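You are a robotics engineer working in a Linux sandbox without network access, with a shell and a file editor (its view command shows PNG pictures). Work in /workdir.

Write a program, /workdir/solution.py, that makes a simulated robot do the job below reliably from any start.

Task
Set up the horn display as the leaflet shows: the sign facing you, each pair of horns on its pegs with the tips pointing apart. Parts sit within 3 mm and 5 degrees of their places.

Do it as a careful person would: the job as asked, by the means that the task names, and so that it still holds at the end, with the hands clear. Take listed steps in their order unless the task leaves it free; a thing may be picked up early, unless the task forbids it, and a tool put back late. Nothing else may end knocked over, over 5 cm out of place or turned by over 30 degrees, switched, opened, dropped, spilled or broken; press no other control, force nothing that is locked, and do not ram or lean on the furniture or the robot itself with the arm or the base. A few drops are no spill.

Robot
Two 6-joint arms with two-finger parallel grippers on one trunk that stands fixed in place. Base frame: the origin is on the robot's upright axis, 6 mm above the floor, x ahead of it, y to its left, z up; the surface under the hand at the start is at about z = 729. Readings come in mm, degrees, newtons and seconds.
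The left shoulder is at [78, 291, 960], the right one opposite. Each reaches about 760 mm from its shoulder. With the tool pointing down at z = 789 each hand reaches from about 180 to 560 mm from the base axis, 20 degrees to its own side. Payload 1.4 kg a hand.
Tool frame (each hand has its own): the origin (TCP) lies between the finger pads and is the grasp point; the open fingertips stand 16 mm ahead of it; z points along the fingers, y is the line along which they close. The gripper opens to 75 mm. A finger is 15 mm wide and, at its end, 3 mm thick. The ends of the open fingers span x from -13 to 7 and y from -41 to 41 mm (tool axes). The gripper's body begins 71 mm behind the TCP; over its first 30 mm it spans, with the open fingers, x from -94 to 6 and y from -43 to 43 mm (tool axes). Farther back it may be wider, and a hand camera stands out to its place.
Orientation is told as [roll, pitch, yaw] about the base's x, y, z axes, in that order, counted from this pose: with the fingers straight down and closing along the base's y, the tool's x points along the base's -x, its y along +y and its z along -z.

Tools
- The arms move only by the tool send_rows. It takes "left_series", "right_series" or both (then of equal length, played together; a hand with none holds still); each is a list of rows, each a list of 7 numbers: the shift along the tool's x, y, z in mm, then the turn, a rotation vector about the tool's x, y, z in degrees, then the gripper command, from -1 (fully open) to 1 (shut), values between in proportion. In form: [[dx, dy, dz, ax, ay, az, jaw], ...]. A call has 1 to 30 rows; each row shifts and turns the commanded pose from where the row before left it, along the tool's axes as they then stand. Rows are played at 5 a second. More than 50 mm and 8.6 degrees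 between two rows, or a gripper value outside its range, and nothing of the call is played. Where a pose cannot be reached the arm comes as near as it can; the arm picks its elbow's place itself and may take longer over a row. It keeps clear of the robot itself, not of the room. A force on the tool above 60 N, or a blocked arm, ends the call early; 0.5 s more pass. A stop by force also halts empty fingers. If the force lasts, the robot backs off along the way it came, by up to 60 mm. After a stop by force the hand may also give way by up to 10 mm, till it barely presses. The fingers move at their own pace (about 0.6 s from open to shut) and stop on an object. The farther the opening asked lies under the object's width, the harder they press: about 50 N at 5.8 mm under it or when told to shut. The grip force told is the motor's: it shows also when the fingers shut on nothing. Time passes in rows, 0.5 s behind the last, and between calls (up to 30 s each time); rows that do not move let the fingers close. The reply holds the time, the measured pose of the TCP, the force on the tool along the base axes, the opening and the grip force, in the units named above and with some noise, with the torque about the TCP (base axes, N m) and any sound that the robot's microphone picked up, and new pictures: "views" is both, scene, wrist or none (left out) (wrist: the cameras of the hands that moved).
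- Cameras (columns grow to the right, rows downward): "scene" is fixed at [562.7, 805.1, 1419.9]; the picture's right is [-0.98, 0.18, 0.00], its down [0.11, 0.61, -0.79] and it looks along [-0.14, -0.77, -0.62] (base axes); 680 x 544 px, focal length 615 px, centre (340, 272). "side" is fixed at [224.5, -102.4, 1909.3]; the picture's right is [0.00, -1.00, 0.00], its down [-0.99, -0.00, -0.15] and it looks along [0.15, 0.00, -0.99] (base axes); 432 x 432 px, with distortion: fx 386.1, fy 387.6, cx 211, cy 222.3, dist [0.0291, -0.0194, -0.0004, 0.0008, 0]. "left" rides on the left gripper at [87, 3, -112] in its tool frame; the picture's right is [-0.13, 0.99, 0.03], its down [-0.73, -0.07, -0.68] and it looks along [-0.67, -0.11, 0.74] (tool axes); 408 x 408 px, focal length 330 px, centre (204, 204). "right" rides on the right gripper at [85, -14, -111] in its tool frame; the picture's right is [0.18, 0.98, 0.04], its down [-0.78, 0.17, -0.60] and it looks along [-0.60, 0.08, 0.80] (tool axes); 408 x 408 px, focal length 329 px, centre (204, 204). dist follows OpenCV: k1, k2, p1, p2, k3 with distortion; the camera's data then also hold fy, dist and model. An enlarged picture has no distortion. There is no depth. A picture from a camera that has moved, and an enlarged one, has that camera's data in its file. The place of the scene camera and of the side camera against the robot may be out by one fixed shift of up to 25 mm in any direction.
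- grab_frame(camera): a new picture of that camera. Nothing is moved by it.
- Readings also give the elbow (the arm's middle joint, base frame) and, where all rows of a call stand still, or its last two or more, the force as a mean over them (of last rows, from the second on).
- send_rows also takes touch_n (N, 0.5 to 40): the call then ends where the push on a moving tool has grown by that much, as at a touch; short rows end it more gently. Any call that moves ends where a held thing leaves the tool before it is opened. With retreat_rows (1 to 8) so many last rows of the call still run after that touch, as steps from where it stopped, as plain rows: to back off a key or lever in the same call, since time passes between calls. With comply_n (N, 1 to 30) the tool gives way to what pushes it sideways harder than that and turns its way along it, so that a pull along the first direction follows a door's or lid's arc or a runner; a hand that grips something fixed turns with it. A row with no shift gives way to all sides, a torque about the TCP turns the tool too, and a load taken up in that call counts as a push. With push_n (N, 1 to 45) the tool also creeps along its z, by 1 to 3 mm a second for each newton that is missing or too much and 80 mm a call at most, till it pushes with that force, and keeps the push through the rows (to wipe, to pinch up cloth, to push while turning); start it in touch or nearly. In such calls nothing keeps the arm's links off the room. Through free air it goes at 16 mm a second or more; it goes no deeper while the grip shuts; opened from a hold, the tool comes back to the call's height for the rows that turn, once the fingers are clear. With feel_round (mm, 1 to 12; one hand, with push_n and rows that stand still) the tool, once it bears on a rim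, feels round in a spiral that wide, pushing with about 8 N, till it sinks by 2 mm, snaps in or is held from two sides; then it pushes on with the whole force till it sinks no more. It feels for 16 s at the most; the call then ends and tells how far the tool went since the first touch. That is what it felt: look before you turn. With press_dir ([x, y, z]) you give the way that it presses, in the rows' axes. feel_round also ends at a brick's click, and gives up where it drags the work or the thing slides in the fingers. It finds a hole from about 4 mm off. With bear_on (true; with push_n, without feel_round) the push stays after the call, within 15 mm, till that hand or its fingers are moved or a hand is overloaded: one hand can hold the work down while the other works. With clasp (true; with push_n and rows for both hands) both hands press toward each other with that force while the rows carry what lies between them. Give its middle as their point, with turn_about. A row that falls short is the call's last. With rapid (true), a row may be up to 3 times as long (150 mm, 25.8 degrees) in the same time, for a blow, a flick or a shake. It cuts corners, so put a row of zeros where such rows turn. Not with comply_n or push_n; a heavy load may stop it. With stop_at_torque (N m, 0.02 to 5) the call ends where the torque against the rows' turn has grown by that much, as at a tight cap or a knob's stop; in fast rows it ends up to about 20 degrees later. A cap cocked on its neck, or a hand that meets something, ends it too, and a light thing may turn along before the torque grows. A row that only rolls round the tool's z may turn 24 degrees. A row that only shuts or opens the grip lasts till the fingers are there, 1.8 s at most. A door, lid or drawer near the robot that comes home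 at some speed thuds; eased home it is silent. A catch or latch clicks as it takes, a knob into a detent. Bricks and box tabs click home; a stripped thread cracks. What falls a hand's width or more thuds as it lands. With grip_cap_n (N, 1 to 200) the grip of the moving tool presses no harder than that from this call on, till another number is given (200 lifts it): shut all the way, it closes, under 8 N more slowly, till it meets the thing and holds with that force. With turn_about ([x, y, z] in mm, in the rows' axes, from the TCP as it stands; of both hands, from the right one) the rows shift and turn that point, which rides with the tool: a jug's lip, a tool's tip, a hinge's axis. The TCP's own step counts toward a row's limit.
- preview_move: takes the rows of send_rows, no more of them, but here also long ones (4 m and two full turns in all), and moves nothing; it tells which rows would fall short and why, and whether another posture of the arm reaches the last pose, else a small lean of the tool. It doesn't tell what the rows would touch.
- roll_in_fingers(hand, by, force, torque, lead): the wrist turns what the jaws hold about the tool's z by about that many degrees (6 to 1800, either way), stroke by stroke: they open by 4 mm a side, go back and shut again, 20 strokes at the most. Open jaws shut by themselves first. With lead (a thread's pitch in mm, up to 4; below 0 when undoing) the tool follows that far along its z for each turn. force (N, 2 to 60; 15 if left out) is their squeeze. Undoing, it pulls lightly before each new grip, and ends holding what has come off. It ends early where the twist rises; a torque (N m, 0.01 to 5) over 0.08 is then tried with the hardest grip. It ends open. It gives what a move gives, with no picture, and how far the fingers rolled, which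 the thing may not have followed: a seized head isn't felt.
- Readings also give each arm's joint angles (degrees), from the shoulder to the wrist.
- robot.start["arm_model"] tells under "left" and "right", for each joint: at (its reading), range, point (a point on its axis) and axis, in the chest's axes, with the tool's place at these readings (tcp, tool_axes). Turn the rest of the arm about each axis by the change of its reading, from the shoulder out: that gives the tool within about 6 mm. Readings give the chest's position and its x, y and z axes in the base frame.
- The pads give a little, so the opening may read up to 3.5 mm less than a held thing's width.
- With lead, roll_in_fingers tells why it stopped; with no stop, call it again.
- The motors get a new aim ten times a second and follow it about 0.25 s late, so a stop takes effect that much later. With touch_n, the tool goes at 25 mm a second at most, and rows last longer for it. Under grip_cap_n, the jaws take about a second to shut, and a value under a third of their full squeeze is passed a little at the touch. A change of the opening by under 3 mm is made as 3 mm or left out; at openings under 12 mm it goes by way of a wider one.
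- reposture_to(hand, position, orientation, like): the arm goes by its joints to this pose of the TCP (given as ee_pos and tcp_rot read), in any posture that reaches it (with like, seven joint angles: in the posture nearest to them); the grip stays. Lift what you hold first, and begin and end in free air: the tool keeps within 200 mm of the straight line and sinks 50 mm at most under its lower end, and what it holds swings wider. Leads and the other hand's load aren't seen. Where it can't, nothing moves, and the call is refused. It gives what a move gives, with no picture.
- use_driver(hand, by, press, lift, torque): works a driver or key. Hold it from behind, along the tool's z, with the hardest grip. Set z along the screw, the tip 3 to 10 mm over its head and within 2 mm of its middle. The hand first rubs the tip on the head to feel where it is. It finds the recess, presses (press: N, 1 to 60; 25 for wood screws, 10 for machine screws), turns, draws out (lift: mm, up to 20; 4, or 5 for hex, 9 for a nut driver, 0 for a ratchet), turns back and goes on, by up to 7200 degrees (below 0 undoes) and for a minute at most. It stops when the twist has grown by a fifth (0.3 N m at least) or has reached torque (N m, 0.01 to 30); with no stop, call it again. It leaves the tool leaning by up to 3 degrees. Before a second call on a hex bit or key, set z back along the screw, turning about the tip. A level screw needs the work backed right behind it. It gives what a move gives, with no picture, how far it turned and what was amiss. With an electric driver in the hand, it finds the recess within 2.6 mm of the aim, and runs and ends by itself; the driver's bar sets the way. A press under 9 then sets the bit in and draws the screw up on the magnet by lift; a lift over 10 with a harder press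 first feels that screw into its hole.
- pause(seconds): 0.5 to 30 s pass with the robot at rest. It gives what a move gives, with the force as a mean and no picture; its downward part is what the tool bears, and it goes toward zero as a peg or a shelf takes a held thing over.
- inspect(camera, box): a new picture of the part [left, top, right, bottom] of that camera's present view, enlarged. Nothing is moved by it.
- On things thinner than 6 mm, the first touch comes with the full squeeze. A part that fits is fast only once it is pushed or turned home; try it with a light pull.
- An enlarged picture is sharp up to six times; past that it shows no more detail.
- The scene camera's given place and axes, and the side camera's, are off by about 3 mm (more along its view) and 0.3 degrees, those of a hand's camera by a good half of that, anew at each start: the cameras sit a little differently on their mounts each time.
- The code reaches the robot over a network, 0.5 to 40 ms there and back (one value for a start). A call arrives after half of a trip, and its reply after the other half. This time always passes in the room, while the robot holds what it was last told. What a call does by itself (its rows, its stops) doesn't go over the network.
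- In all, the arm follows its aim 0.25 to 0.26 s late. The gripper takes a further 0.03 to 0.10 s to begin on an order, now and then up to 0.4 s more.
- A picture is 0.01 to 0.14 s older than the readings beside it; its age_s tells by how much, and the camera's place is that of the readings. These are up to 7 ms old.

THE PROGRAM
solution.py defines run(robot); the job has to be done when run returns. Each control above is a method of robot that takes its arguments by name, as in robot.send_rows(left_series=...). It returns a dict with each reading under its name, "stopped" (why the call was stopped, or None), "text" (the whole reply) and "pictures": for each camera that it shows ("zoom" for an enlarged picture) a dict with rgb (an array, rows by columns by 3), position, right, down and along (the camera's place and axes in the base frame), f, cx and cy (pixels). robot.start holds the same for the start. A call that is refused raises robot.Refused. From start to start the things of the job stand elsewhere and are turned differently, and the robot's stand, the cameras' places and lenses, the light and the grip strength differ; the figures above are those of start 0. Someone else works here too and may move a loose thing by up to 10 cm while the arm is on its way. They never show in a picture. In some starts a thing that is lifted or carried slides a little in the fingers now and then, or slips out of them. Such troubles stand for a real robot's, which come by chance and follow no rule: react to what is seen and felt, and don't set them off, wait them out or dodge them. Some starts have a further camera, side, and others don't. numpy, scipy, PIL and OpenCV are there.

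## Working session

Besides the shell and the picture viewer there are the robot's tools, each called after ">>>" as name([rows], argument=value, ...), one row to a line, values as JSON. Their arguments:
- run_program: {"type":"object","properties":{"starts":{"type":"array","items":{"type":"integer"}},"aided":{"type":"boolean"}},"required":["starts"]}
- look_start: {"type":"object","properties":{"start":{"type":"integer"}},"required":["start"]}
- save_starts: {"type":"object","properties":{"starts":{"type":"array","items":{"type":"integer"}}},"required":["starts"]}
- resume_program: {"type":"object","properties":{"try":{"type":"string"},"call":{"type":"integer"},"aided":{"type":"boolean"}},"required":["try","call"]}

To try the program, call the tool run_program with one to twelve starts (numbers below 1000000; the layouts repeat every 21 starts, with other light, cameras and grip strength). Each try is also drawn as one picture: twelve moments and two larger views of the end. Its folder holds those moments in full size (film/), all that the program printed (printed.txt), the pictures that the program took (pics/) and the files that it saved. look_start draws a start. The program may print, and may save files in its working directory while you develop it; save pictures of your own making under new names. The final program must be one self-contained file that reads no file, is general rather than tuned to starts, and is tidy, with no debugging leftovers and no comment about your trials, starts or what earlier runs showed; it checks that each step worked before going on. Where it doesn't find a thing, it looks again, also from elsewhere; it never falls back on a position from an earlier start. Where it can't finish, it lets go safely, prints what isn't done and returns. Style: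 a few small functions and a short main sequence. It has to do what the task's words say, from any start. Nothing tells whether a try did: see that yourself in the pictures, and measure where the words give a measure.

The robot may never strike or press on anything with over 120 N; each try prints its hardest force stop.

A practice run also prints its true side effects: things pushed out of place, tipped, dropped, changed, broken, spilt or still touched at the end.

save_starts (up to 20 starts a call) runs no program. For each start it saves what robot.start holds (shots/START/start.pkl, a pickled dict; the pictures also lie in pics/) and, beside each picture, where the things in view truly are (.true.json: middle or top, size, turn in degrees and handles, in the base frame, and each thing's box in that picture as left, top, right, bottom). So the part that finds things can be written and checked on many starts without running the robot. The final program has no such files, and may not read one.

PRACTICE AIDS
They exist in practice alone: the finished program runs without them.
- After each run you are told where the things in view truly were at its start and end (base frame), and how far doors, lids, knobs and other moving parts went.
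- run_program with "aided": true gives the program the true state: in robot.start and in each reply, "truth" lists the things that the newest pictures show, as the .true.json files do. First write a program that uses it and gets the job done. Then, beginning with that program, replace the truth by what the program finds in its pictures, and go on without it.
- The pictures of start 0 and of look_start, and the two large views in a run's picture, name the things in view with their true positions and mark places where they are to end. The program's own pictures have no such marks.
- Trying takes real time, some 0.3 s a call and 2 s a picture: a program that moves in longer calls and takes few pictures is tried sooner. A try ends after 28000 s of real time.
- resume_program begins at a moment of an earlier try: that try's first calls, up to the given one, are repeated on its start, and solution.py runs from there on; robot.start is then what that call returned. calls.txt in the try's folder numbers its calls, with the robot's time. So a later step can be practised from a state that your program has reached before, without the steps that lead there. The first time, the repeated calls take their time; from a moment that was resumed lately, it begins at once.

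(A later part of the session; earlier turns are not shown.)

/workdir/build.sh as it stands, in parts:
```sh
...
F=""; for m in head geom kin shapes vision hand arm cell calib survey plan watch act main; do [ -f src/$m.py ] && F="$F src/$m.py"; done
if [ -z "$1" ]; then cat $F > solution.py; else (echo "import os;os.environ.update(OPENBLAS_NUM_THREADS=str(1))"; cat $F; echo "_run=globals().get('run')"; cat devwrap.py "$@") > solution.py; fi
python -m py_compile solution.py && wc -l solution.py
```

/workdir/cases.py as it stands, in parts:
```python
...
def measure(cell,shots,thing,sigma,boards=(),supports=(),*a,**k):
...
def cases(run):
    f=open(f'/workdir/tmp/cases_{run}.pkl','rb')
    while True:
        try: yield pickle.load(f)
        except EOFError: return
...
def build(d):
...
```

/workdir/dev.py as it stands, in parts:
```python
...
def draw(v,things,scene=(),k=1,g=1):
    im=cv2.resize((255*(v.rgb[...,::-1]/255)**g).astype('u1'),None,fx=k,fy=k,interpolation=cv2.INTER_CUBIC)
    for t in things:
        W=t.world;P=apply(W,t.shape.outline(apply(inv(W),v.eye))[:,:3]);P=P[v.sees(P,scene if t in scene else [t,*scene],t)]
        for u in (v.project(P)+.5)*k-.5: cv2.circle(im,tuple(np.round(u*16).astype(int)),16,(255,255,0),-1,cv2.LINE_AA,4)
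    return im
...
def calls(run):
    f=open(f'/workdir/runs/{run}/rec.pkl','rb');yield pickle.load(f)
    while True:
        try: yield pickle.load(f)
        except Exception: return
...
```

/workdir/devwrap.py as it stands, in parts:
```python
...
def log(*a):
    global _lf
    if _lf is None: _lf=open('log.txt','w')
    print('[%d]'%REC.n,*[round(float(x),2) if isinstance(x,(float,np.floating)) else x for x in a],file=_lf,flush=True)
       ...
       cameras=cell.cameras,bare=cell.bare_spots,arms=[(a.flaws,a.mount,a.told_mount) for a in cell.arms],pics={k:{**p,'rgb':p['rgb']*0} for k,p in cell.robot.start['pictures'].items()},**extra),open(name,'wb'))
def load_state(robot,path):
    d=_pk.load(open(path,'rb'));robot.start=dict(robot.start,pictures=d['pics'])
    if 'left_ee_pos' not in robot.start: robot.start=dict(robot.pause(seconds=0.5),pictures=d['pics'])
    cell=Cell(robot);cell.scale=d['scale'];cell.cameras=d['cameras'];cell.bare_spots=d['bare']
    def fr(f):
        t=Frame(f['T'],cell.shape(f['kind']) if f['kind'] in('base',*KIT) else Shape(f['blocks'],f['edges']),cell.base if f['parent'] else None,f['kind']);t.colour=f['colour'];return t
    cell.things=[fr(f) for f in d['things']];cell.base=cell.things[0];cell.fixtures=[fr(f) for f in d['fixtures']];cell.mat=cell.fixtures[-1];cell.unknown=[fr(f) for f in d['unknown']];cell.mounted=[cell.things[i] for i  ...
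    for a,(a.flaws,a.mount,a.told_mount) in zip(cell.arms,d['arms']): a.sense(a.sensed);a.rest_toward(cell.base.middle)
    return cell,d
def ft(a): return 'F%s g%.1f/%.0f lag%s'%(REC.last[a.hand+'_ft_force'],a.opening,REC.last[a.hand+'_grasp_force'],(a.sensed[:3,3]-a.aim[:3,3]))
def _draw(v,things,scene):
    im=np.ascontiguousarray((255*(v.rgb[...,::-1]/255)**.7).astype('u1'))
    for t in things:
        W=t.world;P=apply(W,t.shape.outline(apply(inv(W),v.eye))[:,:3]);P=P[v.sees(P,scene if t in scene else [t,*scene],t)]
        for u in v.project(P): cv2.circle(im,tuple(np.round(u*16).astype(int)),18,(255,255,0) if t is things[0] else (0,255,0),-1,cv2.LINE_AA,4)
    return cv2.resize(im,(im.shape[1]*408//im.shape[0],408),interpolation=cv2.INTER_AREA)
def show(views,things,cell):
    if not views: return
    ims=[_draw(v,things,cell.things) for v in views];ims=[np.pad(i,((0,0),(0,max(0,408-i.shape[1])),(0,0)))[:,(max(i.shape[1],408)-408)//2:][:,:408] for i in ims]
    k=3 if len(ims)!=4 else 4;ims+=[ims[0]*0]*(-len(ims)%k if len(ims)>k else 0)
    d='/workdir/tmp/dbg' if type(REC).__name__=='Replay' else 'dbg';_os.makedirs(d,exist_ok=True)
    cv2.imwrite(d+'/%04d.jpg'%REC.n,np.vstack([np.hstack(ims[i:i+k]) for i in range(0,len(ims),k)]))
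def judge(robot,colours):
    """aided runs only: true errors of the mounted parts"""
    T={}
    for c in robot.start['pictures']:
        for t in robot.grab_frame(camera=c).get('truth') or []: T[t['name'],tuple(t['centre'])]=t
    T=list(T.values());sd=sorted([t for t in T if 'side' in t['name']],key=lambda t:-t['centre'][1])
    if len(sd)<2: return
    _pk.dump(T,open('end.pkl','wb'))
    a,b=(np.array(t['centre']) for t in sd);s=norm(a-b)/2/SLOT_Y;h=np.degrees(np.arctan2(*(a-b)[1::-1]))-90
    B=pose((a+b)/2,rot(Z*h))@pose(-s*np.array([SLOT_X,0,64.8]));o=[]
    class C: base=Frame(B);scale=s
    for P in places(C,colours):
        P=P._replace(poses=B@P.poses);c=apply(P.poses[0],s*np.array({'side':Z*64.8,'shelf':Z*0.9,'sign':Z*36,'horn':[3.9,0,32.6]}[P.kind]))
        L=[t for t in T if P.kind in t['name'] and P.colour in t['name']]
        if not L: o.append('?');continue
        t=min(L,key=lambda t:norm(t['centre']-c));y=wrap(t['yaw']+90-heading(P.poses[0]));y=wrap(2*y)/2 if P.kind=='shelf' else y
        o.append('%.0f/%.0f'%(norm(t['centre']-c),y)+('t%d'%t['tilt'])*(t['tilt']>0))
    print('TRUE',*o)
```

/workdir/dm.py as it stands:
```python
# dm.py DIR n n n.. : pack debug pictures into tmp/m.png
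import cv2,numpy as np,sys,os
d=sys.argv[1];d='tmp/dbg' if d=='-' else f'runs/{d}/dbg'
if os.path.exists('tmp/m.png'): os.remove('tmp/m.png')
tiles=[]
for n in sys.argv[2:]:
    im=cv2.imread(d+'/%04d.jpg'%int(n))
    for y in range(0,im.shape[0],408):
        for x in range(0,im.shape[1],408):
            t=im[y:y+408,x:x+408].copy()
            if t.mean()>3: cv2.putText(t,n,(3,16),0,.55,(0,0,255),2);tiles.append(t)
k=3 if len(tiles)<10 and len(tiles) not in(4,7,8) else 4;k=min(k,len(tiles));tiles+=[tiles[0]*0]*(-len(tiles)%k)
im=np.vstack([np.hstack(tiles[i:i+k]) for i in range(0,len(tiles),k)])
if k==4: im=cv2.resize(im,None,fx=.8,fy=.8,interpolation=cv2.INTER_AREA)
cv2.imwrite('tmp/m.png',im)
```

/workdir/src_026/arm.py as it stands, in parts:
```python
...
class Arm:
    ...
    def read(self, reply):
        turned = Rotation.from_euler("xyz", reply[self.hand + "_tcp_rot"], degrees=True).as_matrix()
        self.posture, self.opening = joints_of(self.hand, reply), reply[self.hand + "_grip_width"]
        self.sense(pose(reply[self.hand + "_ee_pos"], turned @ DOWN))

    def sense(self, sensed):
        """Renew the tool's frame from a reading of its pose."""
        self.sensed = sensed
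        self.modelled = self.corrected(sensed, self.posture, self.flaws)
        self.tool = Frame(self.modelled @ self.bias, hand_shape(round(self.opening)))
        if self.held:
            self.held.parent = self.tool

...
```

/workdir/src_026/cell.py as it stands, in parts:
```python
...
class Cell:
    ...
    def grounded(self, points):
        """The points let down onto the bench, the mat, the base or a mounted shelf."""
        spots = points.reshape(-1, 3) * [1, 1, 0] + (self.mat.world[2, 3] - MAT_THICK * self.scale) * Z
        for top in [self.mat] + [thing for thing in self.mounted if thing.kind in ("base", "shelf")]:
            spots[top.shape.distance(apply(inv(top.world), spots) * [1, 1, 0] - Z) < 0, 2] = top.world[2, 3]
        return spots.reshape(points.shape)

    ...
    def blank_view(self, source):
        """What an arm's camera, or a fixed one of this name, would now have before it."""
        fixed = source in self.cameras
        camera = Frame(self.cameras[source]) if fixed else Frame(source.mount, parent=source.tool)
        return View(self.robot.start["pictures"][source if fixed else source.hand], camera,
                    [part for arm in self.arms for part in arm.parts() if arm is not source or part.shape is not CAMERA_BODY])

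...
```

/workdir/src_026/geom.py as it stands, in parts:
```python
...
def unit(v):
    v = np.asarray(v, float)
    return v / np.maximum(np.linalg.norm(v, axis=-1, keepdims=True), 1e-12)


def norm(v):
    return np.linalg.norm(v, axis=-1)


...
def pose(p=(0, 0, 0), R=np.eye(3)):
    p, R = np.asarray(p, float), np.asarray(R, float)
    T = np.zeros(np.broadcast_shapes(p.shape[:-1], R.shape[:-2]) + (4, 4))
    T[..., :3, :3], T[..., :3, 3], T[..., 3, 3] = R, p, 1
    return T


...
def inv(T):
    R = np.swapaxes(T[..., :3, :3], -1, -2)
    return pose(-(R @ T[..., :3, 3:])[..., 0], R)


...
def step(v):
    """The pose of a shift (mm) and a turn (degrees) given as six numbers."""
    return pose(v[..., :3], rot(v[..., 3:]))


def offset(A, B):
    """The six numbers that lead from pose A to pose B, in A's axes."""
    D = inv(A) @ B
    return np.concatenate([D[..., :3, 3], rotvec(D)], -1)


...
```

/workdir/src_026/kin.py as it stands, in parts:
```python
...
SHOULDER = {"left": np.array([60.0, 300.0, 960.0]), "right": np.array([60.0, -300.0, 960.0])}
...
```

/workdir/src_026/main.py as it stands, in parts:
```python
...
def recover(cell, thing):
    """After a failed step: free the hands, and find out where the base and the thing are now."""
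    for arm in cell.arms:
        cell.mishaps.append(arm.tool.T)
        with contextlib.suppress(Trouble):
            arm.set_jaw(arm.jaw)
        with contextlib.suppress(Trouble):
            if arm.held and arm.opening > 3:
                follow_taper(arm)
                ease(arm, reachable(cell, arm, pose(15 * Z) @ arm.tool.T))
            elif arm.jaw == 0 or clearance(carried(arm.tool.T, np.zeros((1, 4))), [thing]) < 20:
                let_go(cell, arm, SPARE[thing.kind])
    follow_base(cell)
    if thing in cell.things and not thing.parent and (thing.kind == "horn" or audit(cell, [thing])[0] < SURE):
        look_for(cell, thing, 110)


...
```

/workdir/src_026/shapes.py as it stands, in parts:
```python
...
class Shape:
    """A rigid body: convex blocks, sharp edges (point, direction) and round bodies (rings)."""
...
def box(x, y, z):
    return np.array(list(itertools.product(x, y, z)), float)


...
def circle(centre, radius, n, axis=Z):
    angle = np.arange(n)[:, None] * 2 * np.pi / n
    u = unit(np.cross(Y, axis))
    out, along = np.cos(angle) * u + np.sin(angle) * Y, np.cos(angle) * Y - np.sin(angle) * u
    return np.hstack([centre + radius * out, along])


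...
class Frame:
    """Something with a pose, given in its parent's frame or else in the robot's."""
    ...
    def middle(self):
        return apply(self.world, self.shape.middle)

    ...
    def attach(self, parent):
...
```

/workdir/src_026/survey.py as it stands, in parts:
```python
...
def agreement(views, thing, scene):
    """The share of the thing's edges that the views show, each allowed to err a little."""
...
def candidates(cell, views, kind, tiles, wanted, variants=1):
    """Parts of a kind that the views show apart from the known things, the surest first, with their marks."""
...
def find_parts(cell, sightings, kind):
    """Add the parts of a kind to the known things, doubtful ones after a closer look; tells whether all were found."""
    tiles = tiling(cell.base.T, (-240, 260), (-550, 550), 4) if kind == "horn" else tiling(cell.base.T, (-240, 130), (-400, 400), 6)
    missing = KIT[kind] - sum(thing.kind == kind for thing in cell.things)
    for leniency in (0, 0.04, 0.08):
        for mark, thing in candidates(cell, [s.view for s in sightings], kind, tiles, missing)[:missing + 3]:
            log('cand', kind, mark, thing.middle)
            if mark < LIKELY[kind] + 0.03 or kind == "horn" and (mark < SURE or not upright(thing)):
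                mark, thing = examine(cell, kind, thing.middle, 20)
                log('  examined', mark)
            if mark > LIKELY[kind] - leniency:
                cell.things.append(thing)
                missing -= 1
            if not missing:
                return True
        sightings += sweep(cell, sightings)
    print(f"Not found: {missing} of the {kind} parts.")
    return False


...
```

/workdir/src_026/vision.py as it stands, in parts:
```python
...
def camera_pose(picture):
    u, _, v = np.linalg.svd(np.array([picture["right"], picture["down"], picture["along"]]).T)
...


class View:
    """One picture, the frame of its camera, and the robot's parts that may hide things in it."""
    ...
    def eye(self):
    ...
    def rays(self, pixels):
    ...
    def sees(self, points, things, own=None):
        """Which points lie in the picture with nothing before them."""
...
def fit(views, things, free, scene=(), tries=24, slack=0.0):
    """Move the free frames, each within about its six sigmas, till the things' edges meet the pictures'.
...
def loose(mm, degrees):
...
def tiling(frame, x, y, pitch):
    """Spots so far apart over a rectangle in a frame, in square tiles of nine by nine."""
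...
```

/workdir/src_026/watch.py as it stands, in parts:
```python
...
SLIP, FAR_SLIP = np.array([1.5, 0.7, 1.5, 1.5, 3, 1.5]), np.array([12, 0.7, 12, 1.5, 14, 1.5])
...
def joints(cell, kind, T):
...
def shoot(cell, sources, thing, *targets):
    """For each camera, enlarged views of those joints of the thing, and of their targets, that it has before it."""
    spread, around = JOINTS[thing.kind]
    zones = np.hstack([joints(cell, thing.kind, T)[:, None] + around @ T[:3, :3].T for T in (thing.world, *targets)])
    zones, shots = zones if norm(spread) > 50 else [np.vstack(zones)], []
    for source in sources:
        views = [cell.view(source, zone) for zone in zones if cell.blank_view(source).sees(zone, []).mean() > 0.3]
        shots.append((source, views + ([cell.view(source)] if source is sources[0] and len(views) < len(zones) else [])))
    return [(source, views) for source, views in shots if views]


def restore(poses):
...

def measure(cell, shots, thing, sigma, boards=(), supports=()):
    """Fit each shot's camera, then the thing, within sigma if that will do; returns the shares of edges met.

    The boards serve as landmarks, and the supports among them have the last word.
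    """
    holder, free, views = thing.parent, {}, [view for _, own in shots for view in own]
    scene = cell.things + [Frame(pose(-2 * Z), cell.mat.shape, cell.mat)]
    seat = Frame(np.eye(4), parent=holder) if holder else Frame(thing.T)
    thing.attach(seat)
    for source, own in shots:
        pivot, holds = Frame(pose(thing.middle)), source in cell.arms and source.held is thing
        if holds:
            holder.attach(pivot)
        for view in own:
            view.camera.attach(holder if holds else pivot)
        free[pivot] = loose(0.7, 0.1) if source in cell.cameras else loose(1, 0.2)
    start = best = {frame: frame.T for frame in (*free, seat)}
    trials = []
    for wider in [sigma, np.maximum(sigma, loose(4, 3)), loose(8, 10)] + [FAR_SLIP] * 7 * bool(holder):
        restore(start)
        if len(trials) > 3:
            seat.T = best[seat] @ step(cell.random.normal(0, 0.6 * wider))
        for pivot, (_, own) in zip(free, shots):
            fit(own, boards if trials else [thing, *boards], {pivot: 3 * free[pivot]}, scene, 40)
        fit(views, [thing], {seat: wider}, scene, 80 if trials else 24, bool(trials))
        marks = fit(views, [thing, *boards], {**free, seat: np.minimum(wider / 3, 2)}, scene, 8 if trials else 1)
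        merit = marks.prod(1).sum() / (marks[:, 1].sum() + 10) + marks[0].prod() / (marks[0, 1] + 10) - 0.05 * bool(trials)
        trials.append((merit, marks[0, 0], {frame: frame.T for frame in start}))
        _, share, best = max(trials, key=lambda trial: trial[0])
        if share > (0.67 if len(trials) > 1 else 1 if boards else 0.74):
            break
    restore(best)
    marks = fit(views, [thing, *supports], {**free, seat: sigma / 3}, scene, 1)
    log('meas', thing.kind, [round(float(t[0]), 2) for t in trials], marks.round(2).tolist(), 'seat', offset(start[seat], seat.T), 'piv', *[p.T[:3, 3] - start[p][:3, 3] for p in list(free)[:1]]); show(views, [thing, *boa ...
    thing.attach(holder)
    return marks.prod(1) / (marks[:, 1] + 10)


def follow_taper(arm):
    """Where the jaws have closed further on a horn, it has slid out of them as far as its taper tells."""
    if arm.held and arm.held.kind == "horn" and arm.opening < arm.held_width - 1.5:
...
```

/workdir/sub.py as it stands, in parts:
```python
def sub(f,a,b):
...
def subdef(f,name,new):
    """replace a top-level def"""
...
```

```bash
cd /workdir && cat src/arm.py
```

```text
# ---------------------------------------------------------------- one arm
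# How far an arm may differ from its readings: joint zeros, sag, the tool's seat, the shoulder's seat.
FLAW_SIZES = np.array([[0.7, 0.7, 0.7, 3, 3, 3], [0, 0.04, 0.08, 0.25, 0.3, 0],
                       [1.5, 1.5, 1.5, 0.25, 0.25, 0.25], [2, 2, 2, 0.3, 0.3, 0.3]])
SOFTNESS = np.array([1, 1, 1, 9, 9, 9])
HOME = np.array([0.0, 5, 13, -18, 0, 0])
HOME_LEVERS = (frames("left", HOME + np.eye(6))[-1] - frames("left", HOME)[-1])[:, :3, 3]


def shifting(q, shift):
    """The joint turns that shift the tool a little without turning it; a stretched arm manages only a part."""
    a, cos, sin = np.moveaxis(np.radians(q), -1, 0), np.cos, np.sin
    pitch, bend = a[1] + a[2] + a[3], a[2] + np.arctan2(LINKS[3, 0], LINKS[3, 2])
    lean, length, lever = a[1] + 0.49 * bend, 516 * cos(bend / 2), 258 * sin(bend / 2)
    swing = (shift[1] * cos(a[0]) - shift[0] * sin(a[0])) / np.maximum(20 + length * sin(lean) - 74 * sin(pitch), 10)
    roll = -swing * cos(pitch) / np.maximum(cos(a[4]), 0.02)
    tip = roll * sin(a[4])
    out = shift[0] * cos(a[0]) + shift[1] * sin(a[0]) + 74 * tip * cos(pitch)
    up = shift[2] - 74 * tip * sin(pitch)
    nod = (out * cos(lean) - up * sin(lean)) / np.maximum(length, 60)
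    fold = -(out * sin(lean) + up * cos(lean)) / np.maximum(lever, 2)
    turns = np.degrees(np.stack([swing, nod - 0.49 * fold, fold, tip - nod - 0.51 * fold, swing * sin(pitch), roll], -1))
    return turns / np.maximum(abs(turns).max(-1, keepdims=True) / 8, 1)


def joint_errors(q, flaws):
    """By how much the joints differ from their readings, which are right for the tool's place at home."""
    a = np.radians(q)
    pitch = a[..., 1:4].sum(-1)
    wrist = -np.sin(pitch) * (1 + 0.7 * np.cos(a[..., 4]))
    elbow = wrist + 5.5 * np.cos(a[..., 1] + a[..., 2] - 0.25)
    loads = [0 * pitch, elbow + 9 * np.sin(a[..., 1]), elbow, wrist, -0.75 * np.sin(a[..., 4]) * np.cos(pitch), 0 * pitch]
    return flaws[0] + flaws[1] * np.stack(loads, -1) + shifting(q, -flaws[0] @ HOME_LEVERS)


def shoulder_error(hand, flaws):
    return pose(SHOULDER[hand]) @ step(flaws[3]) @ pose(-SHOULDER[hand])


def true_frames(hand, q, flaws):
    seat = shoulder_error(hand, flaws)
    *links, tool = (seat @ T for T in frames(hand, q + joint_errors(q, flaws)))
    return links + [tool @ step(flaws[2])]


class Trouble(Exception):
    """A step did not work out."""


class Arm:
    """An arm with its readings, its measured flaws, its camera and what it holds."""

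    def __init__(self, robot, hand):
        self.robot, self.hand, self.held, self.jaw = robot, hand, None, FULL_OPEN
        self.flaws, self.bias, self.held_width, self.doubts = np.zeros((4, 6)), np.eye(4), 0.0, 0
        self.read(robot.start)
        self.aim = self.sensed
        self.mount = self.told_mount = inv(self.sensed) @ camera_pose(robot.start["pictures"][hand])
        self.hand_balls = hand_balls(self.mount[:3, 3])
        self.rest = np.array([20.0 if hand == "left" else -20.0, -18, 8, -5, 0, 0])

    def read(self, reply):
        turned = Rotation.from_euler("xyz", reply[self.hand + "_tcp_rot"], degrees=True).as_matrix()
        self.posture, self.opening = joints_of(self.hand, reply), reply[self.hand + "_grip_width"]
        self.sense(pose(reply[self.hand + "_ee_pos"], turned @ DOWN))

    def sense(self, sensed):
        """Renew the tool's frame from a reading of its pose."""
        self.sensed = sensed
        self.modelled = self.corrected(sensed, self.posture, self.flaws)
        self.tool = Frame(self.modelled @ self.bias, hand_shape(round(self.opening)))
        if self.held:
            self.held.parent = self.tool

    def locate(self, T):
        """Take it that the tool truly has this pose, and errs alike nearby."""
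        self.bias = step(offset(self.modelled, T))
        self.sense(self.sensed)

    def corrected(self, sensed, q, flaws):
        return sensed @ inv(frames(self.hand, q)[-1]) @ true_frames(self.hand, q, flaws)[-1]

    def reach(self, T):
        """The joint readings at which the tool truly has these poses, and the room to the limits."""
        true, room = solve_arm(self.hand, inv(shoulder_error(self.hand, self.flaws)) @ T
                               @ inv(step(self.flaws[2]) @ self.bias))
        q = true - self.flaws[0]
        for _ in range(5):
            q = true - joint_errors(q, self.flaws)
        return q, np.minimum(room, np.minimum(q - LOW, HIGH - q).min(-1))

    def hand_parts(self, T=None, opening=FULL_OPEN):
        """The hand and its camera, where they are now or at another pose."""
        tool = self.tool if T is None else Frame(T, hand_shape(round(min(opening, FULL_OPEN))))
        return [tool, Frame(self.mount, CAMERA_BODY, tool)]

    def parts(self, q=None, opening=FULL_OPEN):
        """The arm's bodies, where they are now or in another posture."""
        links = true_frames(self.hand, self.posture if q is None else q, self.flaws)
        return self.hand_parts(None if q is None else links[-1], opening) + [Frame(links[j], shape) for j, shape in LIMBS.items()]

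    def rest_toward(self, point):
        """Let the arm rest, from now on, with its camera on a point."""
        x, y, _ = point - SHOULDER[self.hand]
        self.rest = np.array([np.clip(np.degrees(np.arctan2(y, x)), -40, 40), -17, 14, -6, 0, 0])

    def opened(self, opening):
        return self.hand_balls[:, :4] + np.multiply.outer(opening / 2, np.outer(self.hand_balls[:, 4], (0, 1, 0, 0)))

    def balls(self, q, opening, load=None):
        """Balls that fill the arm and its load in each posture."""
        links = true_frames(self.hand, q, self.flaws)
        tool = links[-1] @ self.bias
        groups = [carried(links[j], np.array(balls, float)) for j, balls in LIMB_BALLS.items()]
        groups += [carried(tool, self.opened(np.minimum(opening, FULL_OPEN)))]
        return np.concatenate(groups + ([carried(tool @ load.T, load.shape.balls)] if load else []), -2)

    def gaps(self, q, balls, obstacles, far=30.0):
        """How far each of the arm's balls is from the obstacles and, beyond the wrist, from the upper arm."""
        local = apply(inv(frames(self.hand, q)[1]), balls[..., :3])
        own = norm(local - np.clip(local, 0, LINKS[2])) - balls[..., 3] - UPPER_ARM_GIRTH
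        own[..., :LIMB_BALL_COUNT] = far
        return np.minimum(own, clearance(balls[..., None, :], obstacles, far))

    @property
    def lag(self):
        """How far the tool stands off its command."""
        return self.sensed[:3, 3] - self.aim[:3, 3]

    def drift(self, point):
        """How far a point on the tool skids sideways for each mm that it is pressed down on a smooth face."""
        moved = frames(self.hand, self.posture + np.eye(6))[-1] - frames(self.hand, self.posture)[-1]
        levers = apply(moved @ inv(self.tool.T), [point])[:, 0]
        give = SOFTNESS * levers[:, 2] @ levers
        return give / give[2] - Z

    def send(self, steps, jaw=None, **options):
        """Play steps of the tool, while the jaws go evenly to another opening if one is given."""
        before, self.jaw = self.jaw, self.jaw if jaw is None else min(jaw, FULL_OPEN)
        rows = np.column_stack([steps, 1 - 2 * np.linspace(before, self.jaw, len(steps) + 1)[1:] / FULL_OPEN]).tolist()
        for first in range(0, len(rows), 30):
            reply = self.robot.send_rows(**{self.hand + "_series": rows[first:first + 30]}, **options)
            self.read(reply)
            self.aim = functools.reduce(np.matmul, step(steps[first:first + 30]), self.aim)
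            if reply["stopped"] or "out of reach" in reply["text"]:
                self.aim = self.sensed
                log('STOP', reply["stopped"], reply["text"][-400:])
                raise Trouble(f"the {self.hand} arm was stopped ({reply['stopped'] or 'out of reach'})")

    def follow(self, postures, paces):
        """Go through closely spaced postures, at so many mm a row."""
        poses = frames(self.hand, postures)[-1]
        moves = offset(poses[:-1], poses[1:])
        rows = np.max([norm(moves[:, :3]) / paces[1:], norm(moves[:, 3:]) / np.minimum(paces[1:] / 3, 7.6),
                       abs(np.diff(postures, axis=0)).max(1) / 11], 0)
        clock = np.concatenate([[0], np.cumsum(rows + 1e-6)])
        ticks = np.linspace(0, clock[-1], int(clock[-1]) + 2)
        poses = frames(self.hand, np.column_stack([np.interp(ticks, clock, q) for q in postures.T]))[-1]
        poses = poses @ step(np.linspace(offset(poses[0], self.aim), 0, len(poses)))
        self.send(offset(poses[:-1], poses[1:]))

    def slide(self, T, pace=15.0, **options):
        """Go straight to a pose nearby, at so many mm a row."""
        here, there = frames(self.hand, self.reach(np.array([self.tool.T, T]))[0])[-1]
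        move = offset(here, there)
        rows = int(max(norm(move[:3]) / pace, norm(move[3:]) / min(pace / 3, 8))) + 1
        poses = between(here, there, np.linspace(0, 1, rows + 1))
        self.send(offset(poses[:-1], poses[1:]), **options)

    def trace(self, poses):
        """Go through close poses, one in each row."""
        poses = frames(self.hand, self.reach(np.concatenate([[self.tool.T], poses]))[0])[-1]
        self.send(offset(poses[:-1], poses[1:]))

    def set_jaw(self, opening, **options):
        self.send(np.zeros((1, 6)), opening, **options)
```

```bash
cd /workdir && cat > tmp/a.py <<'E'
import re,glob,numpy as np,collections
np.set_printoptions(precision=1,suppress=True,linewidth=200)
num=lambda s:np.array([float(x) for x in re.findall(r'-?\d+\.?\d*',s)])
R=collections.defaultdict(list)
for f in sorted(glob.glob('runs/026_*/log.txt')):
    L=open(f).read().split('\n');kind=None
    for i,l in enumerate(L):
        if ' == ' in l: kind=[k for k in('side','shelf','sign','horn') if k in l][0]
        if 'PLUNGED' in l: P=[num(x) for x in re.findall(r'\[([^]]*)\]',l)]
        if 'righted' in l:
            z0=num(re.findall(r'\[([^]]*)\]',l)[1])[2];E=[];j=i+1
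            while 'ease' in L[j]: E.append([num(x) for x in re.findall(r'\[([^]]*)\]',L[j])][1:]);j+=1
            if not E: continue
            while 'AUDIT' not in L[j] and 'TROUBLE' not in L[j]: j+=1
            sh=float(L[j].split()[2]) if 'AUDIT' in L[j] else -1
            R[kind].append([z0,z0+E[-1][0][2]+E[-1][1][2],E[-1][1][2],np.hypot(*E[-1][1][:2]),np.hypot(*P[1].reshape(2,3)[:,:2].T).max(),abs(P[1].reshape(2,3)[:,1]).max(),sh*10,int(f[14:16]),P[0][0]])
for k,e in R.items():
    e=np.array(e);print(k,len(e),'z0 zend pushz pushxy missxy missy');print(np.percentile(e[e[:,6]>5,:6],(0,10,50,90,100),axis=0))
    print(e[(e[:,1]>(3 if k!='sign' else 12))|(e[:,3]>3.3)|(e[:,4]>2)|(e[:,6]<5)])
E
python - < tmp/a.py
```

```text
side 24 z0 zend pushz pushxy missxy missy
[[ 7.4 -0.6  0.5  0.1  0.4  0. ]
 [ 9.  -0.4  0.8  0.2  0.5  0.2]
 [10.   0.1  1.3  0.6  0.7  0.5]
 [11.2  0.6  1.7  0.9  1.1  0.9]
 [12.6  0.7  2.   1.1  1.4  1.4]]
[[ 10.    9.2   4.7   1.6   1.8   0.9   1.3  79.  255. ]]
shelf 22 z0 zend pushz pushxy missxy missy
[[ 3.7 -0.7  0.6  0.2  0.3  0.2]
 [ 4.1 -0.5  0.8  0.2  0.7  0.2]
 [ 6.   0.4  1.8  0.5  0.8  0.6]
 [ 7.4  0.9  2.8  1.6  1.   0.7]
 [ 8.5  3.9  5.1  3.   1.9  1.9]]
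[[  8.5   3.9   5.1   3.    1.    0.7   6.7  77.  478. ]]
horn 132 z0 zend pushz pushxy missxy missy
[[ 3.6 -1.5 -0.5  0.1  0.2  0. ]
 [ 5.5 -0.4  0.6  0.1  0.4  0.1]
 [ 7.1  0.1  1.1  0.6  0.8  0.4]
 [ 8.4  0.8  1.8  1.   1.2  0.9]
 [ 9.4  6.3  4.2  3.2  2.2  1.4]]
[[   7.3    3.2    4.2    3.2    0.2    0.1    7.7   71.   626. ]
 [   7.5    0.6    1.6    0.1    2.2    0.5    7.4   73.   672. ]
 [   6.3   -0.3    0.7    1.     2.1    1.3    7.6   74.   783. ]
 [   7.5    6.3    3.     0.9    1.4    1.1    7.8   74.   906. ]
 [   6.5    2.4    3.4    4.     3.     0.5    3.6   76.  1149. ]]
sign 6 z0 zend pushz pushxy missxy missy
[[20.7  9.   0.8  0.1  1.   0.9]
 [22.4  9.1  0.9  0.2  1.   0.9]
 [24.6  9.8  2.   0.8  1.5  1.3]
 [26.3 10.3  3.1  1.6  2.3  2.1]
 [26.4 10.7  3.6  1.9  2.6  2.4]]
[[ 24.2   9.    0.9   1.9   2.6   2.4   9.1  66.  500. ]]
```

```bash
cd /workdir && cat sub.py; ps aux | grep cases.py | head -3; cat > tmp/a.py <<'E'
from sub import *
subdef('watch','measure','''def measure(cell, shots, thing, sigma, boards=(), supports=()):
    """Fit each shot's camera, then the thing, within sigma if that will do; returns the shares of edges met.

    The boards serve as landmarks, and the supports among them have the last word.
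    """
    holder, free, views = thing.parent, {}, [view for _, own in shots for view in own]
    scene = cell.things + [Frame(pose(-2 * Z), cell.mat.shape, cell.mat)]
    seat = Frame(np.eye(4), parent=holder) if holder else Frame(thing.T)
    thing.attach(seat)
    guesses = [{seat: sigma}]
    for source, own in shots:
        pivot, holds = Frame(pose(thing.middle)), source in cell.arms and source.held is thing
        if holds:
            holder.attach(pivot)
            guesses += [{seat: sigma / 3, pivot: loose(4, 0.8)}] * bool(boards)
        for view in own:
            view.camera.attach(holder if holds else pivot)
        free[pivot] = loose(0.7, 0.1) if source in cell.cameras else loose(1, 0.2)
    usual, trials = len(guesses), []
    guesses += [{seat: wider} for wider in [np.maximum(sigma, loose(4, 3)), loose(8, 10)] + [FAR_SLIP] * 7 * bool(holder)]
    start = best = {frame: frame.T for frame in (*free, seat)}
    for guess in guesses:
        restore(start)
        if len(trials) > usual + 2:
            seat.T = best[seat] @ step(cell.random.normal(0, 0.6 * FAR_SLIP))
        for pivot, (_, own) in zip(free, shots):
            fit(own, boards if trials else [thing, *boards], {pivot: 3 * free[pivot]}, scene, 40)
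        fit(views, [thing, *boards] if len(guess) > 1 else [thing], guess, scene, 80 if trials else 24, len(trials) >= usual)
        marks = fit(views, [thing, *boards], {**free, seat: np.minimum(guess[seat] / 3, 2)}, scene, 8 if trials else 1)
        merit = marks.prod(1).sum() / (marks[:, 1].sum() + 10) + marks[0].prod() / (marks[0, 1] + 10)
        trials.append((merit - 0.05 * (len(trials) >= usual), marks[0, 0], {frame: frame.T for frame in start}))
        _, share, best = max(trials, key=lambda trial: trial[0])
        if share > (0.67 if len(trials) > usual else 1 if boards else 0.74):
            break
    restore(best)
    marks = fit(views, [thing, *supports], {**free, seat: sigma / 3}, scene, 1)
    log('meas', thing.kind, [round(float(t[0]), 2) for t in trials], marks.round(2).tolist(), 'seat', offset(start[seat], seat.T), 'piv', *[p.T[:3, 3] - start[p][:3, 3] for p in list(free)[:1]]); show(views, [thing, *boards], cell)
    thing.attach(holder)
    return marks.prod(1) / (marks[:, 1] + 10)
''')
E
python - < tmp/a.py
cat > t31.py <<'E'
# t31.py RUN n n n : re-measure these cases with the present src
from cases import *
import dev
np.set_printoptions(precision=1,suppress=True,linewidth=160)
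exec(open('devwrap.py').read().split('def _draw')[1].split('def judge')[0].join(['def _draw','']).replace("d='/workdir/tmp/dbg' if type(REC).__name__=='Replay' else 'dbg';_os","d='/workdir/tmp/dbg';os").replace('REC.n','NN'))
dev.show=show;dev.log=print
for d in cases(sys.argv[1]):
    if str(d['n']) in sys.argv[2:]:
        NN=d['n'];c,shots,thing,sigma,boards,sup=build(d);print(NN,end=' ');sh=dev.measure(c,shots,thing,sigma,boards,sup)
        print('   vs old',(joints(c,thing.kind,thing.world)-joints(c,thing.kind,d['result'])).ravel())
E
python t31.py 026_start79 223 228 231 241 244 248; python dm.py - 231 244
```

```text
def sub(f,a,b):
    s=open(f'/workdir/src/{f}.py').read();assert s.count(a)==1,(f,s.count(a),a[:60]);open(f'/workdir/src/{f}.py','w').write(s.replace(a,b))
def subdef(f,name,new):
    """replace a top-level def"""
    import re
    s=open(f'/workdir/src/{f}.py').read();m=re.search(r'^def %s\(.*?(?=\n\n\n|\Z)'%name,s,re.S|re.M);assert m,name
    open(f'/workdir/src/{f}.py','w').write((s[:m.start()]+new.strip('\n')+s[m.end():] if new else s[:m.start()]+s[m.end()+3:]).rstrip('\n')+'\n')
agent    10138  0.0  0.0   4324  2620 ?        S    09:19   0:00 grep cases.py
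223 meas side [1.61] [[0.83, 528.0]] seat [ 0.1  0.1 -0.  -0.1 -0.   0. ] piv [ 0.1 -0.1 -0.1]
   vs old [0. 0. 0. 0. 0. 0.]
228 meas side [1.42, 1.31] [[0.74, 298.0]] seat [ 0.7 -0.1  0.1  0.1  0.1  0.1] piv [ 0.  -0.3 -0.2]
   vs old [-0.  0. -0. -0.  0. -0.]
231 meas side [1.35, 1.5, 1.27] [[0.77, 279.0], [0.89, 58.0]] seat [ 0.2  0.   0.2  0.  -0.3  0. ] piv [ 2.1 -0.1 -3.6]
   vs old [ 3.1  0.7 -3.4  3.1  0.6 -3. ]
241 meas side [1.34, 1.22] [[0.69, 299.0]] seat [-0.3 -0.  -0.  -0.  -0.  -0. ] piv [-0.1 -0.1 -0.4]
   vs old [0. 0. 0. 0. 0. 0.]
244 meas side [1.11, 1.5, 0.94] [[0.76, 281.0], [0.93, 58.0]] seat [0.2 0.  0.  0.  0.1 0. ] piv [ 2.2  0.5 -2.8]
   vs old [-0.  -0.  -0.1 -0.  -0.1 -0.1]
248 meas side [1.49, 1.54, 1.36] [[0.79, 273.0], [0.91, 55.0]] seat [-0.  0.  0. -0.  0. -0.] piv [ 0.7  0.7 -0.5]
   vs old [-0.1 -0.2 -0.3 -0.1 -0.2 -0.5]
```

View /workdir/tmp/m.png

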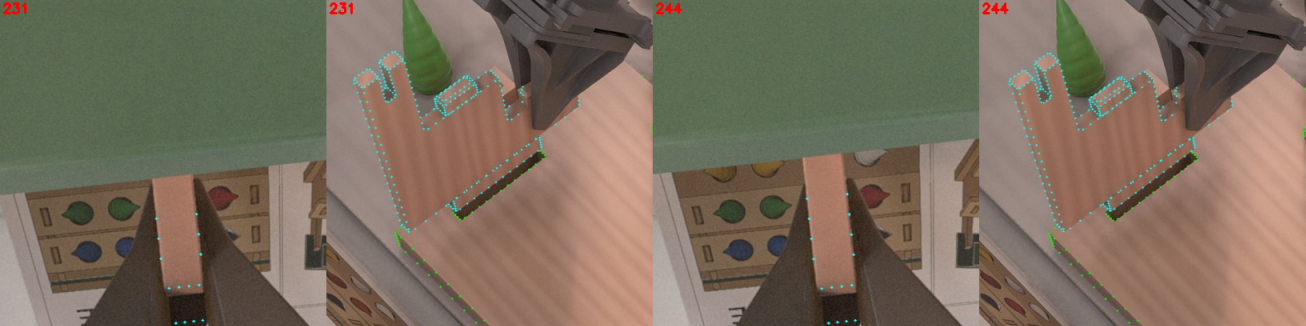

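```bash
cd /workdir && python t31.py 026_start76 1138 1141 1144 1149; python dm.py - 1141
```

```text
1138 meas horn [1.45] [[0.84, 65.0]] seat [-0.3  0.1  0.4  0.1  0.   0. ] piv [0. 0. 0.]
   vs old [-0. -0. -0. -0. -0. -0.]
1141 meas horn [1.2, 1.38, 1.24] [[0.74, 104.0], [0.69, 32.0]] seat [ 0.   0.  -0.   0.1 -0.1 -0.1] piv [ 2.4 -2.8  2.2]
   vs old [ 2.7 -3.8  7.   2.7 -3.8  7. ]
1144 meas horn [1.3, 1.37, 1.25] [[0.72, 115.0], [0.71, 33.0]] seat [-0.  -0.  -0.  -0.  -0.2 -0. ] piv [-0.9 -0.2 -3.3]
   vs old [-1.2 -1.6 -3.6 -1.2 -1.6 -3.6]
1149 meas horn [1.27, 1.27, 1.21, 1.23, 1.21, 1.2, 1.18, 1.2, 1.19, 1.18, 1.09] [[0.65, 105.0], [0.74, 33.0]] seat [-0.1 -0.   0.  -0.   0.  -0. ] piv [ 0.6 -1.3 -0.2]
   vs old [-0.2 -0.  -0.4 -0.2 -0.  -0.4]
```

View /workdir/tmp/m.png

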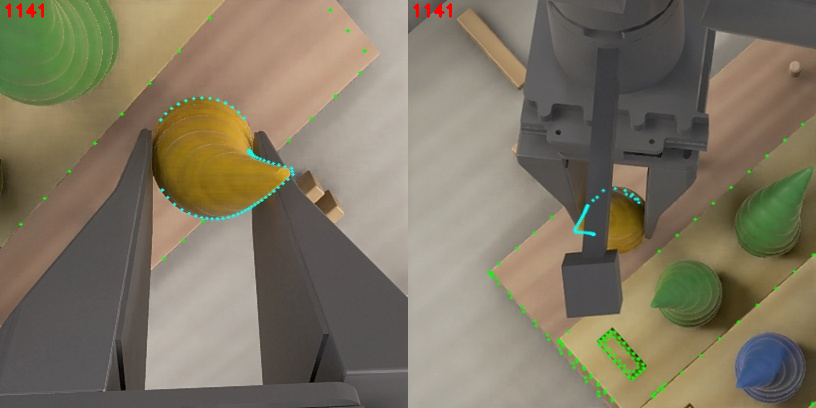

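```bash
cd /workdir && cat src/hand.py; cat > tmp/a.py <<'E'
from cases import *
ims=[]
for d in cases('026_start76'):
    if d['n'] in (1141,1231,1371):
        c,shots,thing,sigma,boards,sup=build(d);import dev;dev.log=dev.show=lambda *a:0;dev.measure(c,shots,thing,sigma,boards,sup)
        v=shots[-1][1][0];im=np.ascontiguousarray((255*(v.rgb[...,::-1]/255)**.6).astype('u1'))
        px=np.stack(np.meshgrid(np.arange(3,v.size[0]-3,5),np.arange(3,v.size[1]-3,5)),-1).reshape(-1,2);r=v.rays(px);P=v.eye+r*((thing.middle[2]-30-v.eye[2])/r[:,2])[:,None]
        for u in px[~v.sees(P,[])]: cv2.circle(im,tuple(map(int,u)),1,(0,0,255),-1)
        ims.append(cv2.resize(im,(432,432)))
cv2.imwrite('tmp/m.png',np.hstack(ims))
E
python - < tmp/a.py
```

```text
# ---------------------------------------------------------------- the robot's own body
# Levels of a finger along the tool's z: its back edge (x), its inner and its outer face (y).
FINGER = np.array([(13.7, -4.2, 0, 2.9), (0, -19.2, 0.6, 5.3), (-15, -31.6, 1.3, 8.3), (-34, -48.2, 2.3, 16.7),
                   (-44, -68, 2.8, 22), (-54, -94, 3.3, 26), (-72, -94, 3.5, 27)], float)
FINGER_FRONT, FULL_OPEN = 6.5, 75.0
LIMBS = {1: Shape([box((-40, 40), (-42, 42), (0, 300))]), 2: Shape([box((-30, 280), (-42, 42), (20, 95))]),
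         3: Shape([box((-35, 100), (-40, 40), (-108, 30))])}
LIMB_BALLS = {1: [(0, 0, z, 55) for z in (150, 210, 270)], 2: [(x, 0, 58, 52) for x in (45, 95, 145, 195, 245)],
              3: [(0, 0, -74, 46), (70, 0, -74, 46), (60, 0, -25, 46)]}
LIMB_BALL_COUNT, UPPER_ARM_GIRTH = sum(map(len, LIMB_BALLS.values())), 57.0
CAMERA_BODY = Shape([box((-13, 13), (-13, 13), (-24, -3))])


@functools.lru_cache(maxsize=None)
def hand_shape(opening):
    blocks, edges = [box((-94, 9), (-46, 46), (-92, -62)), box((-74, -14), (-28, 28), (-200, -90))], []
    for side in (-1, 1):
        levels = [box((back, FINGER_FRONT), side * (opening / 2 + np.array(faces)), [z]) for z, back, *faces in FINGER]
        blocks += [np.vstack(pair) for pair in zip(levels, levels[1:])]
        edges += [line(a[i], b[i], 2) for a, b in zip(levels[:3], levels[1:]) for i in (0, 3)]
        edges += [line(*levels[0][pair], 2) for pair in ([0, 2], [2, 3])]
    return Shape(blocks, np.vstack(edges), rough=0.3)


def hand_balls(lens):
    """Balls that fill the shut hand: centre, radius, and the way each goes as the jaws open."""
    balls = [(x, y, -81, 19, 0) for x in (-79, -56, -32, -9) for y in (-27, 0, 27)]
    balls += [(-44, 0, z, 36, 0) for z in (-110, -140)] + [(*lens + (6, 0, -7), 22, 0)]
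    balls += [(x, lens[1] / 2, -120, 12, 0) for x in (0, 20, 40, 60)]
    for z in (14.4, 9, 3, -4, -12, -21, -32, -44, -57):
        back, inner, outer = (np.interp(-z, -FINGER[:, 0], column) for column in FINGER.T[1:])
        radius = (outer - inner) / 2 + 0.01 * (16 - z)
        for x in np.linspace(back + radius - 2, FINGER_FRONT - radius, int((9 - back) / (4 + radius)) + 1):
            balls += [(x, side * (inner + radius), z, radius, side) for side in (-1, 1)]
    return np.array(balls, float)


def carried(T, balls):
    """Balls (centre, radius) carried by one pose or by each of many."""
    centres = apply(T, balls[..., :3])
    return np.concatenate([centres, np.broadcast_to(balls[..., 3:4], centres.shape[:-1] + (1,))], -1)


def clearance(balls, obstacles, far=30.0):
    """The least gap, up to far, between each group of balls and the obstacles."""
    flat = balls.reshape(-1, 4).astype(np.float32)
    centres, radii = flat[:, :3].copy(), flat[:, 3].copy()
    squares, gaps = (centres * centres).sum(1), np.full(len(flat), float(far))
    for obstacle in obstacles:
        W, shape = obstacle.world, obstacle.shape
        middle = apply(W, shape.middle).astype(np.float32)
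        rough = np.sqrt(abs(squares - centres @ (2 * middle) + middle @ middle)) - radii - float(shape.radius)
        near = np.flatnonzero(rough < far)
        for part in np.array_split(near, len(near) // 4000 + 1) if len(near) else ():
            fine = shape.distance(apply(inv(W), centres[part])) - radii[part]
            gaps[part] = np.minimum(gaps[part], np.maximum(rough[part], fine))
    return gaps.reshape(balls.shape[:-1]).min(-1)
```

View /workdir/tmp/m.png

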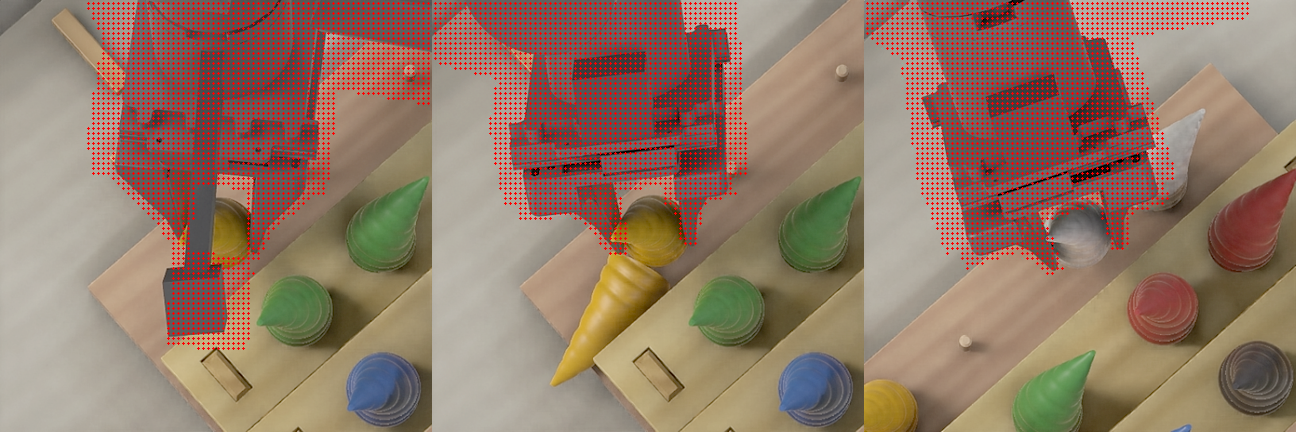

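```bash
cd /workdir && cat > tmp/a.py <<'E'
from sub import *
sub('hand','''    return Shape(blocks, np.vstack(edges), rough=0.3)''','''    return Shape(blocks + [CAMERA_BRACKET], np.vstack(edges), rough=0.3)''')
sub('hand','''CAMERA_BODY = Shape([box((-13, 13), (-13, 13), (-24, -3))])''','''CAMERA_BODY, CAMERA_BRACKET = Shape([box((-13, 13), (-13, 13), (-24, -3))]), box((-14, 66), (-10, 10), (-126, -116))''')
sub('watch','''    zones = np.hstack([joints(cell, thing.kind, T)[:, None] + around @ T[:3, :3].T for T in (thing.world, *targets)])
''','''    around = around * ((1.7, 1.7, 1) if targets and thing.kind == "horn" else 1)
    zones = np.hstack([joints(cell, thing.kind, T)[:, None] + around @ T[:3, :3].T for T in (thing.world, *targets)])
''')
E
python - < tmp/a.py
cat > looks.py <<'E'
# looks(run): the close looks (examine calls) of a try, rebuilt from its record
from cases import *
import re,dev
exec('def load_state'+open('/workdir/devwrap.py').read().split('def load_state')[1].split('def ft')[0])
dev.log=dev.show=lambda *a:0
def looks(run,only=None):
    L={int(l[1:l.index(']')]):l.strip() for l in open(f'/workdir/runs/{run}/log.txt') if 'look_for' in l or 'examined' in l}
    S=sorted(int(re.findall(r'state(\d+)',f)[0]) for f in glob.glob(f'/workdir/runs/{run}/state*.pkl'))
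    it=calls(run);last=next(it);pics=[];tr=last.get('truth')
    class Rb: start=last
    n=0
    for name,k,r in it:
        if isinstance(r,str): continue
        n+=1
        if 'time_s' in r and 'left_ee_pos' in r: last=r
        tr=r.get('truth') or tr
        if name=='inspect': pics=pics[-2:]+[(k['camera'],r['pictures']['zoom'],last)]
        if n in L and (not only or n in only) and S:
            s=max([s for s in S if s<=n] or S[:1]);cell,d=load_state(Rb,f'/workdir/runs/{run}/state{s}.pkl');views=[]
            for cam,p,rd_ in pics:
                if cam not in SHOULDER: continue
                for a in cell.arms: a.read(rd_)
                a=cell.arms[cam=='right'];p=dict(p,rgb=cv2.imdecode(p['rgb'],1));a.sense(camera_pose(p)@inv(a.told_mount));b=cell.blank_view(a);views.append(View(p,b.camera,b.screens))
            if len(views)<2: continue
            D=np.array([unit(v.rays(v.size/2)) for v in views]);A=np.eye(3)-D[:,:,None]*D[:,None];point=np.linalg.solve(A.sum(0),np.einsum('ijk,ik->j',A,[v.eye for v in views]))
            yield n,L[n],cell,views,cell.grounded(point),tr
E
grep -H "look_for 110" runs/02[3-6]*/log.txt | cut -c6-110; grep -h -E "look_for 20" runs/026*/log.txt | awk '{printf "%s ", $4}'; echo; grep -h -E "examined" runs/026*/log.txt | awk '{printf "%s ", $3}'
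```

```text
023_start27/log.txt:[758] look_for 110 0.63 [  60.    68.5 -152.9   83.2   43.8    3.4]
023_start27/log.txt:[941] look_for 110 0.58 [  3.2  -2.5   0.6  -6.7 -22.1   1.5]
023_start29/log.txt:[251] look_for 110 0.52 [-1.6 -2.2  1.4 -0.2  0.  -0.1]
023_start29/log.txt:[258] look_for 110 0.0 None
023_start32/log.txt:[567] look_for 110 0.22 [-74.  111.4 -86.   -1.1  -0.  146.8]
026_start71/log.txt:[986] look_for 110 0.74 [  59.3  -22.1 -149.2   -0.8   -0.     5.1]
026_start76/log.txt:[978] look_for 110 0.8 [  49.7  -10.6 -195.8  -86.7   41.9   -8.6]
026_start76/log.txt:[1175] look_for 110 0.5 [-14.5 -36.6   2.5  25.7  80.3  36.8]
026_start76/log.txt:[1286] look_for 110 0.69 [ 13.1 -21.6   0.2   1.7   3.1  55.6]
026_start76/log.txt:[1311] look_for 110 0.8 [  0.7  -2.4  -1.  -12.6  -3.3 -52.9]
026_start76/log.txt:[1553] look_for 110 0.47 [ 30.6   4.9  63.6 158.3  74.7 -36.1]
026_start79/log.txt:[285] look_for 110 0.21 [  62.8 -110.3   29.    10.7   18.5  161.4]
026_start79/log.txt:[782] look_for 110 0.24 [106.4  -3.2 -16.6 -13.7  14.1   2.9]
0.8 0.82 0.75 0.83 0.78 0.81 0.83 0.79 0.86 0.76 0.83 0.81 0.8 0.8 0.82 0.79 0.82 0.81 0.82 0.83 0.79 0.77 0.82 0.79 0.77 0.81 0.8 0.79 0.8 0.83 0.79 
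0.81 0.78 0.81 0.74 0.82 0.77 0.79 0.72 0.75 0.73 0.8 0.47 0.5 0.41 0.39 0.52 0.5 0.47 0.37 0.39 0.49 0.77 0.8 0.8 0.29 0.24 0.16 0.27 0.22 0.19 0.18 0.16 0.24 0.24 0.2 0.23 0.25 0.0 0.2 0.18 0.33 0.28 0.22 0.21 0.16 0.17 0.33 0.71 
```

```bash
cd /workdir && cat > t32.py <<'E'
# t32.py RUN n.. : redo the close looks, draw the best fit
from looks import *
np.set_printoptions(precision=1,suppress=True,linewidth=160)
rows=[]
for n,line,cell,views,point,tr in looks(sys.argv[1],[int(a) for a in sys.argv[2:]]):
    reach=110 if 'look_for 110' in line else 20;t=time.time()
    cell.things=[t for t in cell.things if t.kind!='horn' or t in cell.mounted or agreement(views,t,cell.things)>.6 and norm(t.middle-point)>45]
    F=dev.candidates(cell,views,'horn',tiling(pose(point),(-reach,reach),(-reach,reach),3),1,4)
    print(line[:40],'|',point,[(round(float(m),2),t.middle.round().tolist(),round(t.T[2,2],2)) for m,t in F[:2]],'%.0fs'%(time.time()-t))
    rows.append(np.hstack([cv2.resize(draw(v,[F[0][1]],cell.things,g=.7),(340,340),interpolation=cv2.INTER_AREA) for v in (views*2)[:3]]))
if rows: cv2.imwrite('tmp/m.png',np.vstack(rows[:4]))
E
grep -n -E "examined|cand horn" runs/026_start76/log.txt | tail -22 | cut -c1-80; python t32.py 026_start76 1175 1452 1553 1610
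```

```text
19:[111] cand horn 0.62 [385.1 372.4 754.1]
20:[118]   examined 0.8
737:[1446] cand horn 0.52 [472.7  93.2 763.8]
738:[1452]   examined 0.47
739:[1452] cand horn 0.49 [644.8 140.1 746.8]
740:[1458]   examined 0.5
741:[1458] cand horn 0.46 [294.4 163.2 763.8]
742:[1464]   examined 0.41
743:[1464] cand horn 0.45 [ 423.3 -250.8  784. ]
744:[1471]   examined 0.39
745:[1521] cand horn 0.51 [472.7  93.7 764.3]
746:[1527]   examined 0.52
767:[1604] cand horn 0.69 [ 666.2 -265.3  751.9]
768:[1610]   examined 0.5
769:[1610] cand horn 0.52 [663.7 145.3 751.8]
770:[1617]   examined 0.47
771:[1617] cand horn 0.43 [ 494.7 -496.5  756.7]
772:[1624]   examined 0.37
773:[1624] cand horn 0.42 [ 271.6 -336.9  767.2]
774:[1630]   examined 0.39
775:[1680] cand horn 0.59 [ 666.5 -265.1  752.1]
776:[1686]   examined 0.49Traceback (most recent call last):
  File "/workdir/t32.py", line 5, in <module>
    for n,line,cell,views,point,tr in looks(sys.argv[1],[int(a) for a in sys.argv[2:]]):
                                      ~~~~~^^^^^^^^^^^^^^^^^^^^^^^^^^^^^^^^^^^^^^^^^^^^
  File "/workdir/looks.py", line 19, in looks
    s=max([s for s in S if s<=n] or S[:1]);cell,d=load_state(Rb,f'/workdir/runs/{run}/state{s}.pkl');views=[]
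                                                  ~~~~~~~~~~^^^^^^^^^^^^^^^^^^^^^^^^^^^^^^^^^^^^^^^^
  File "<string>", line 2, in load_state
NameError: name '_pk' is not defined
```

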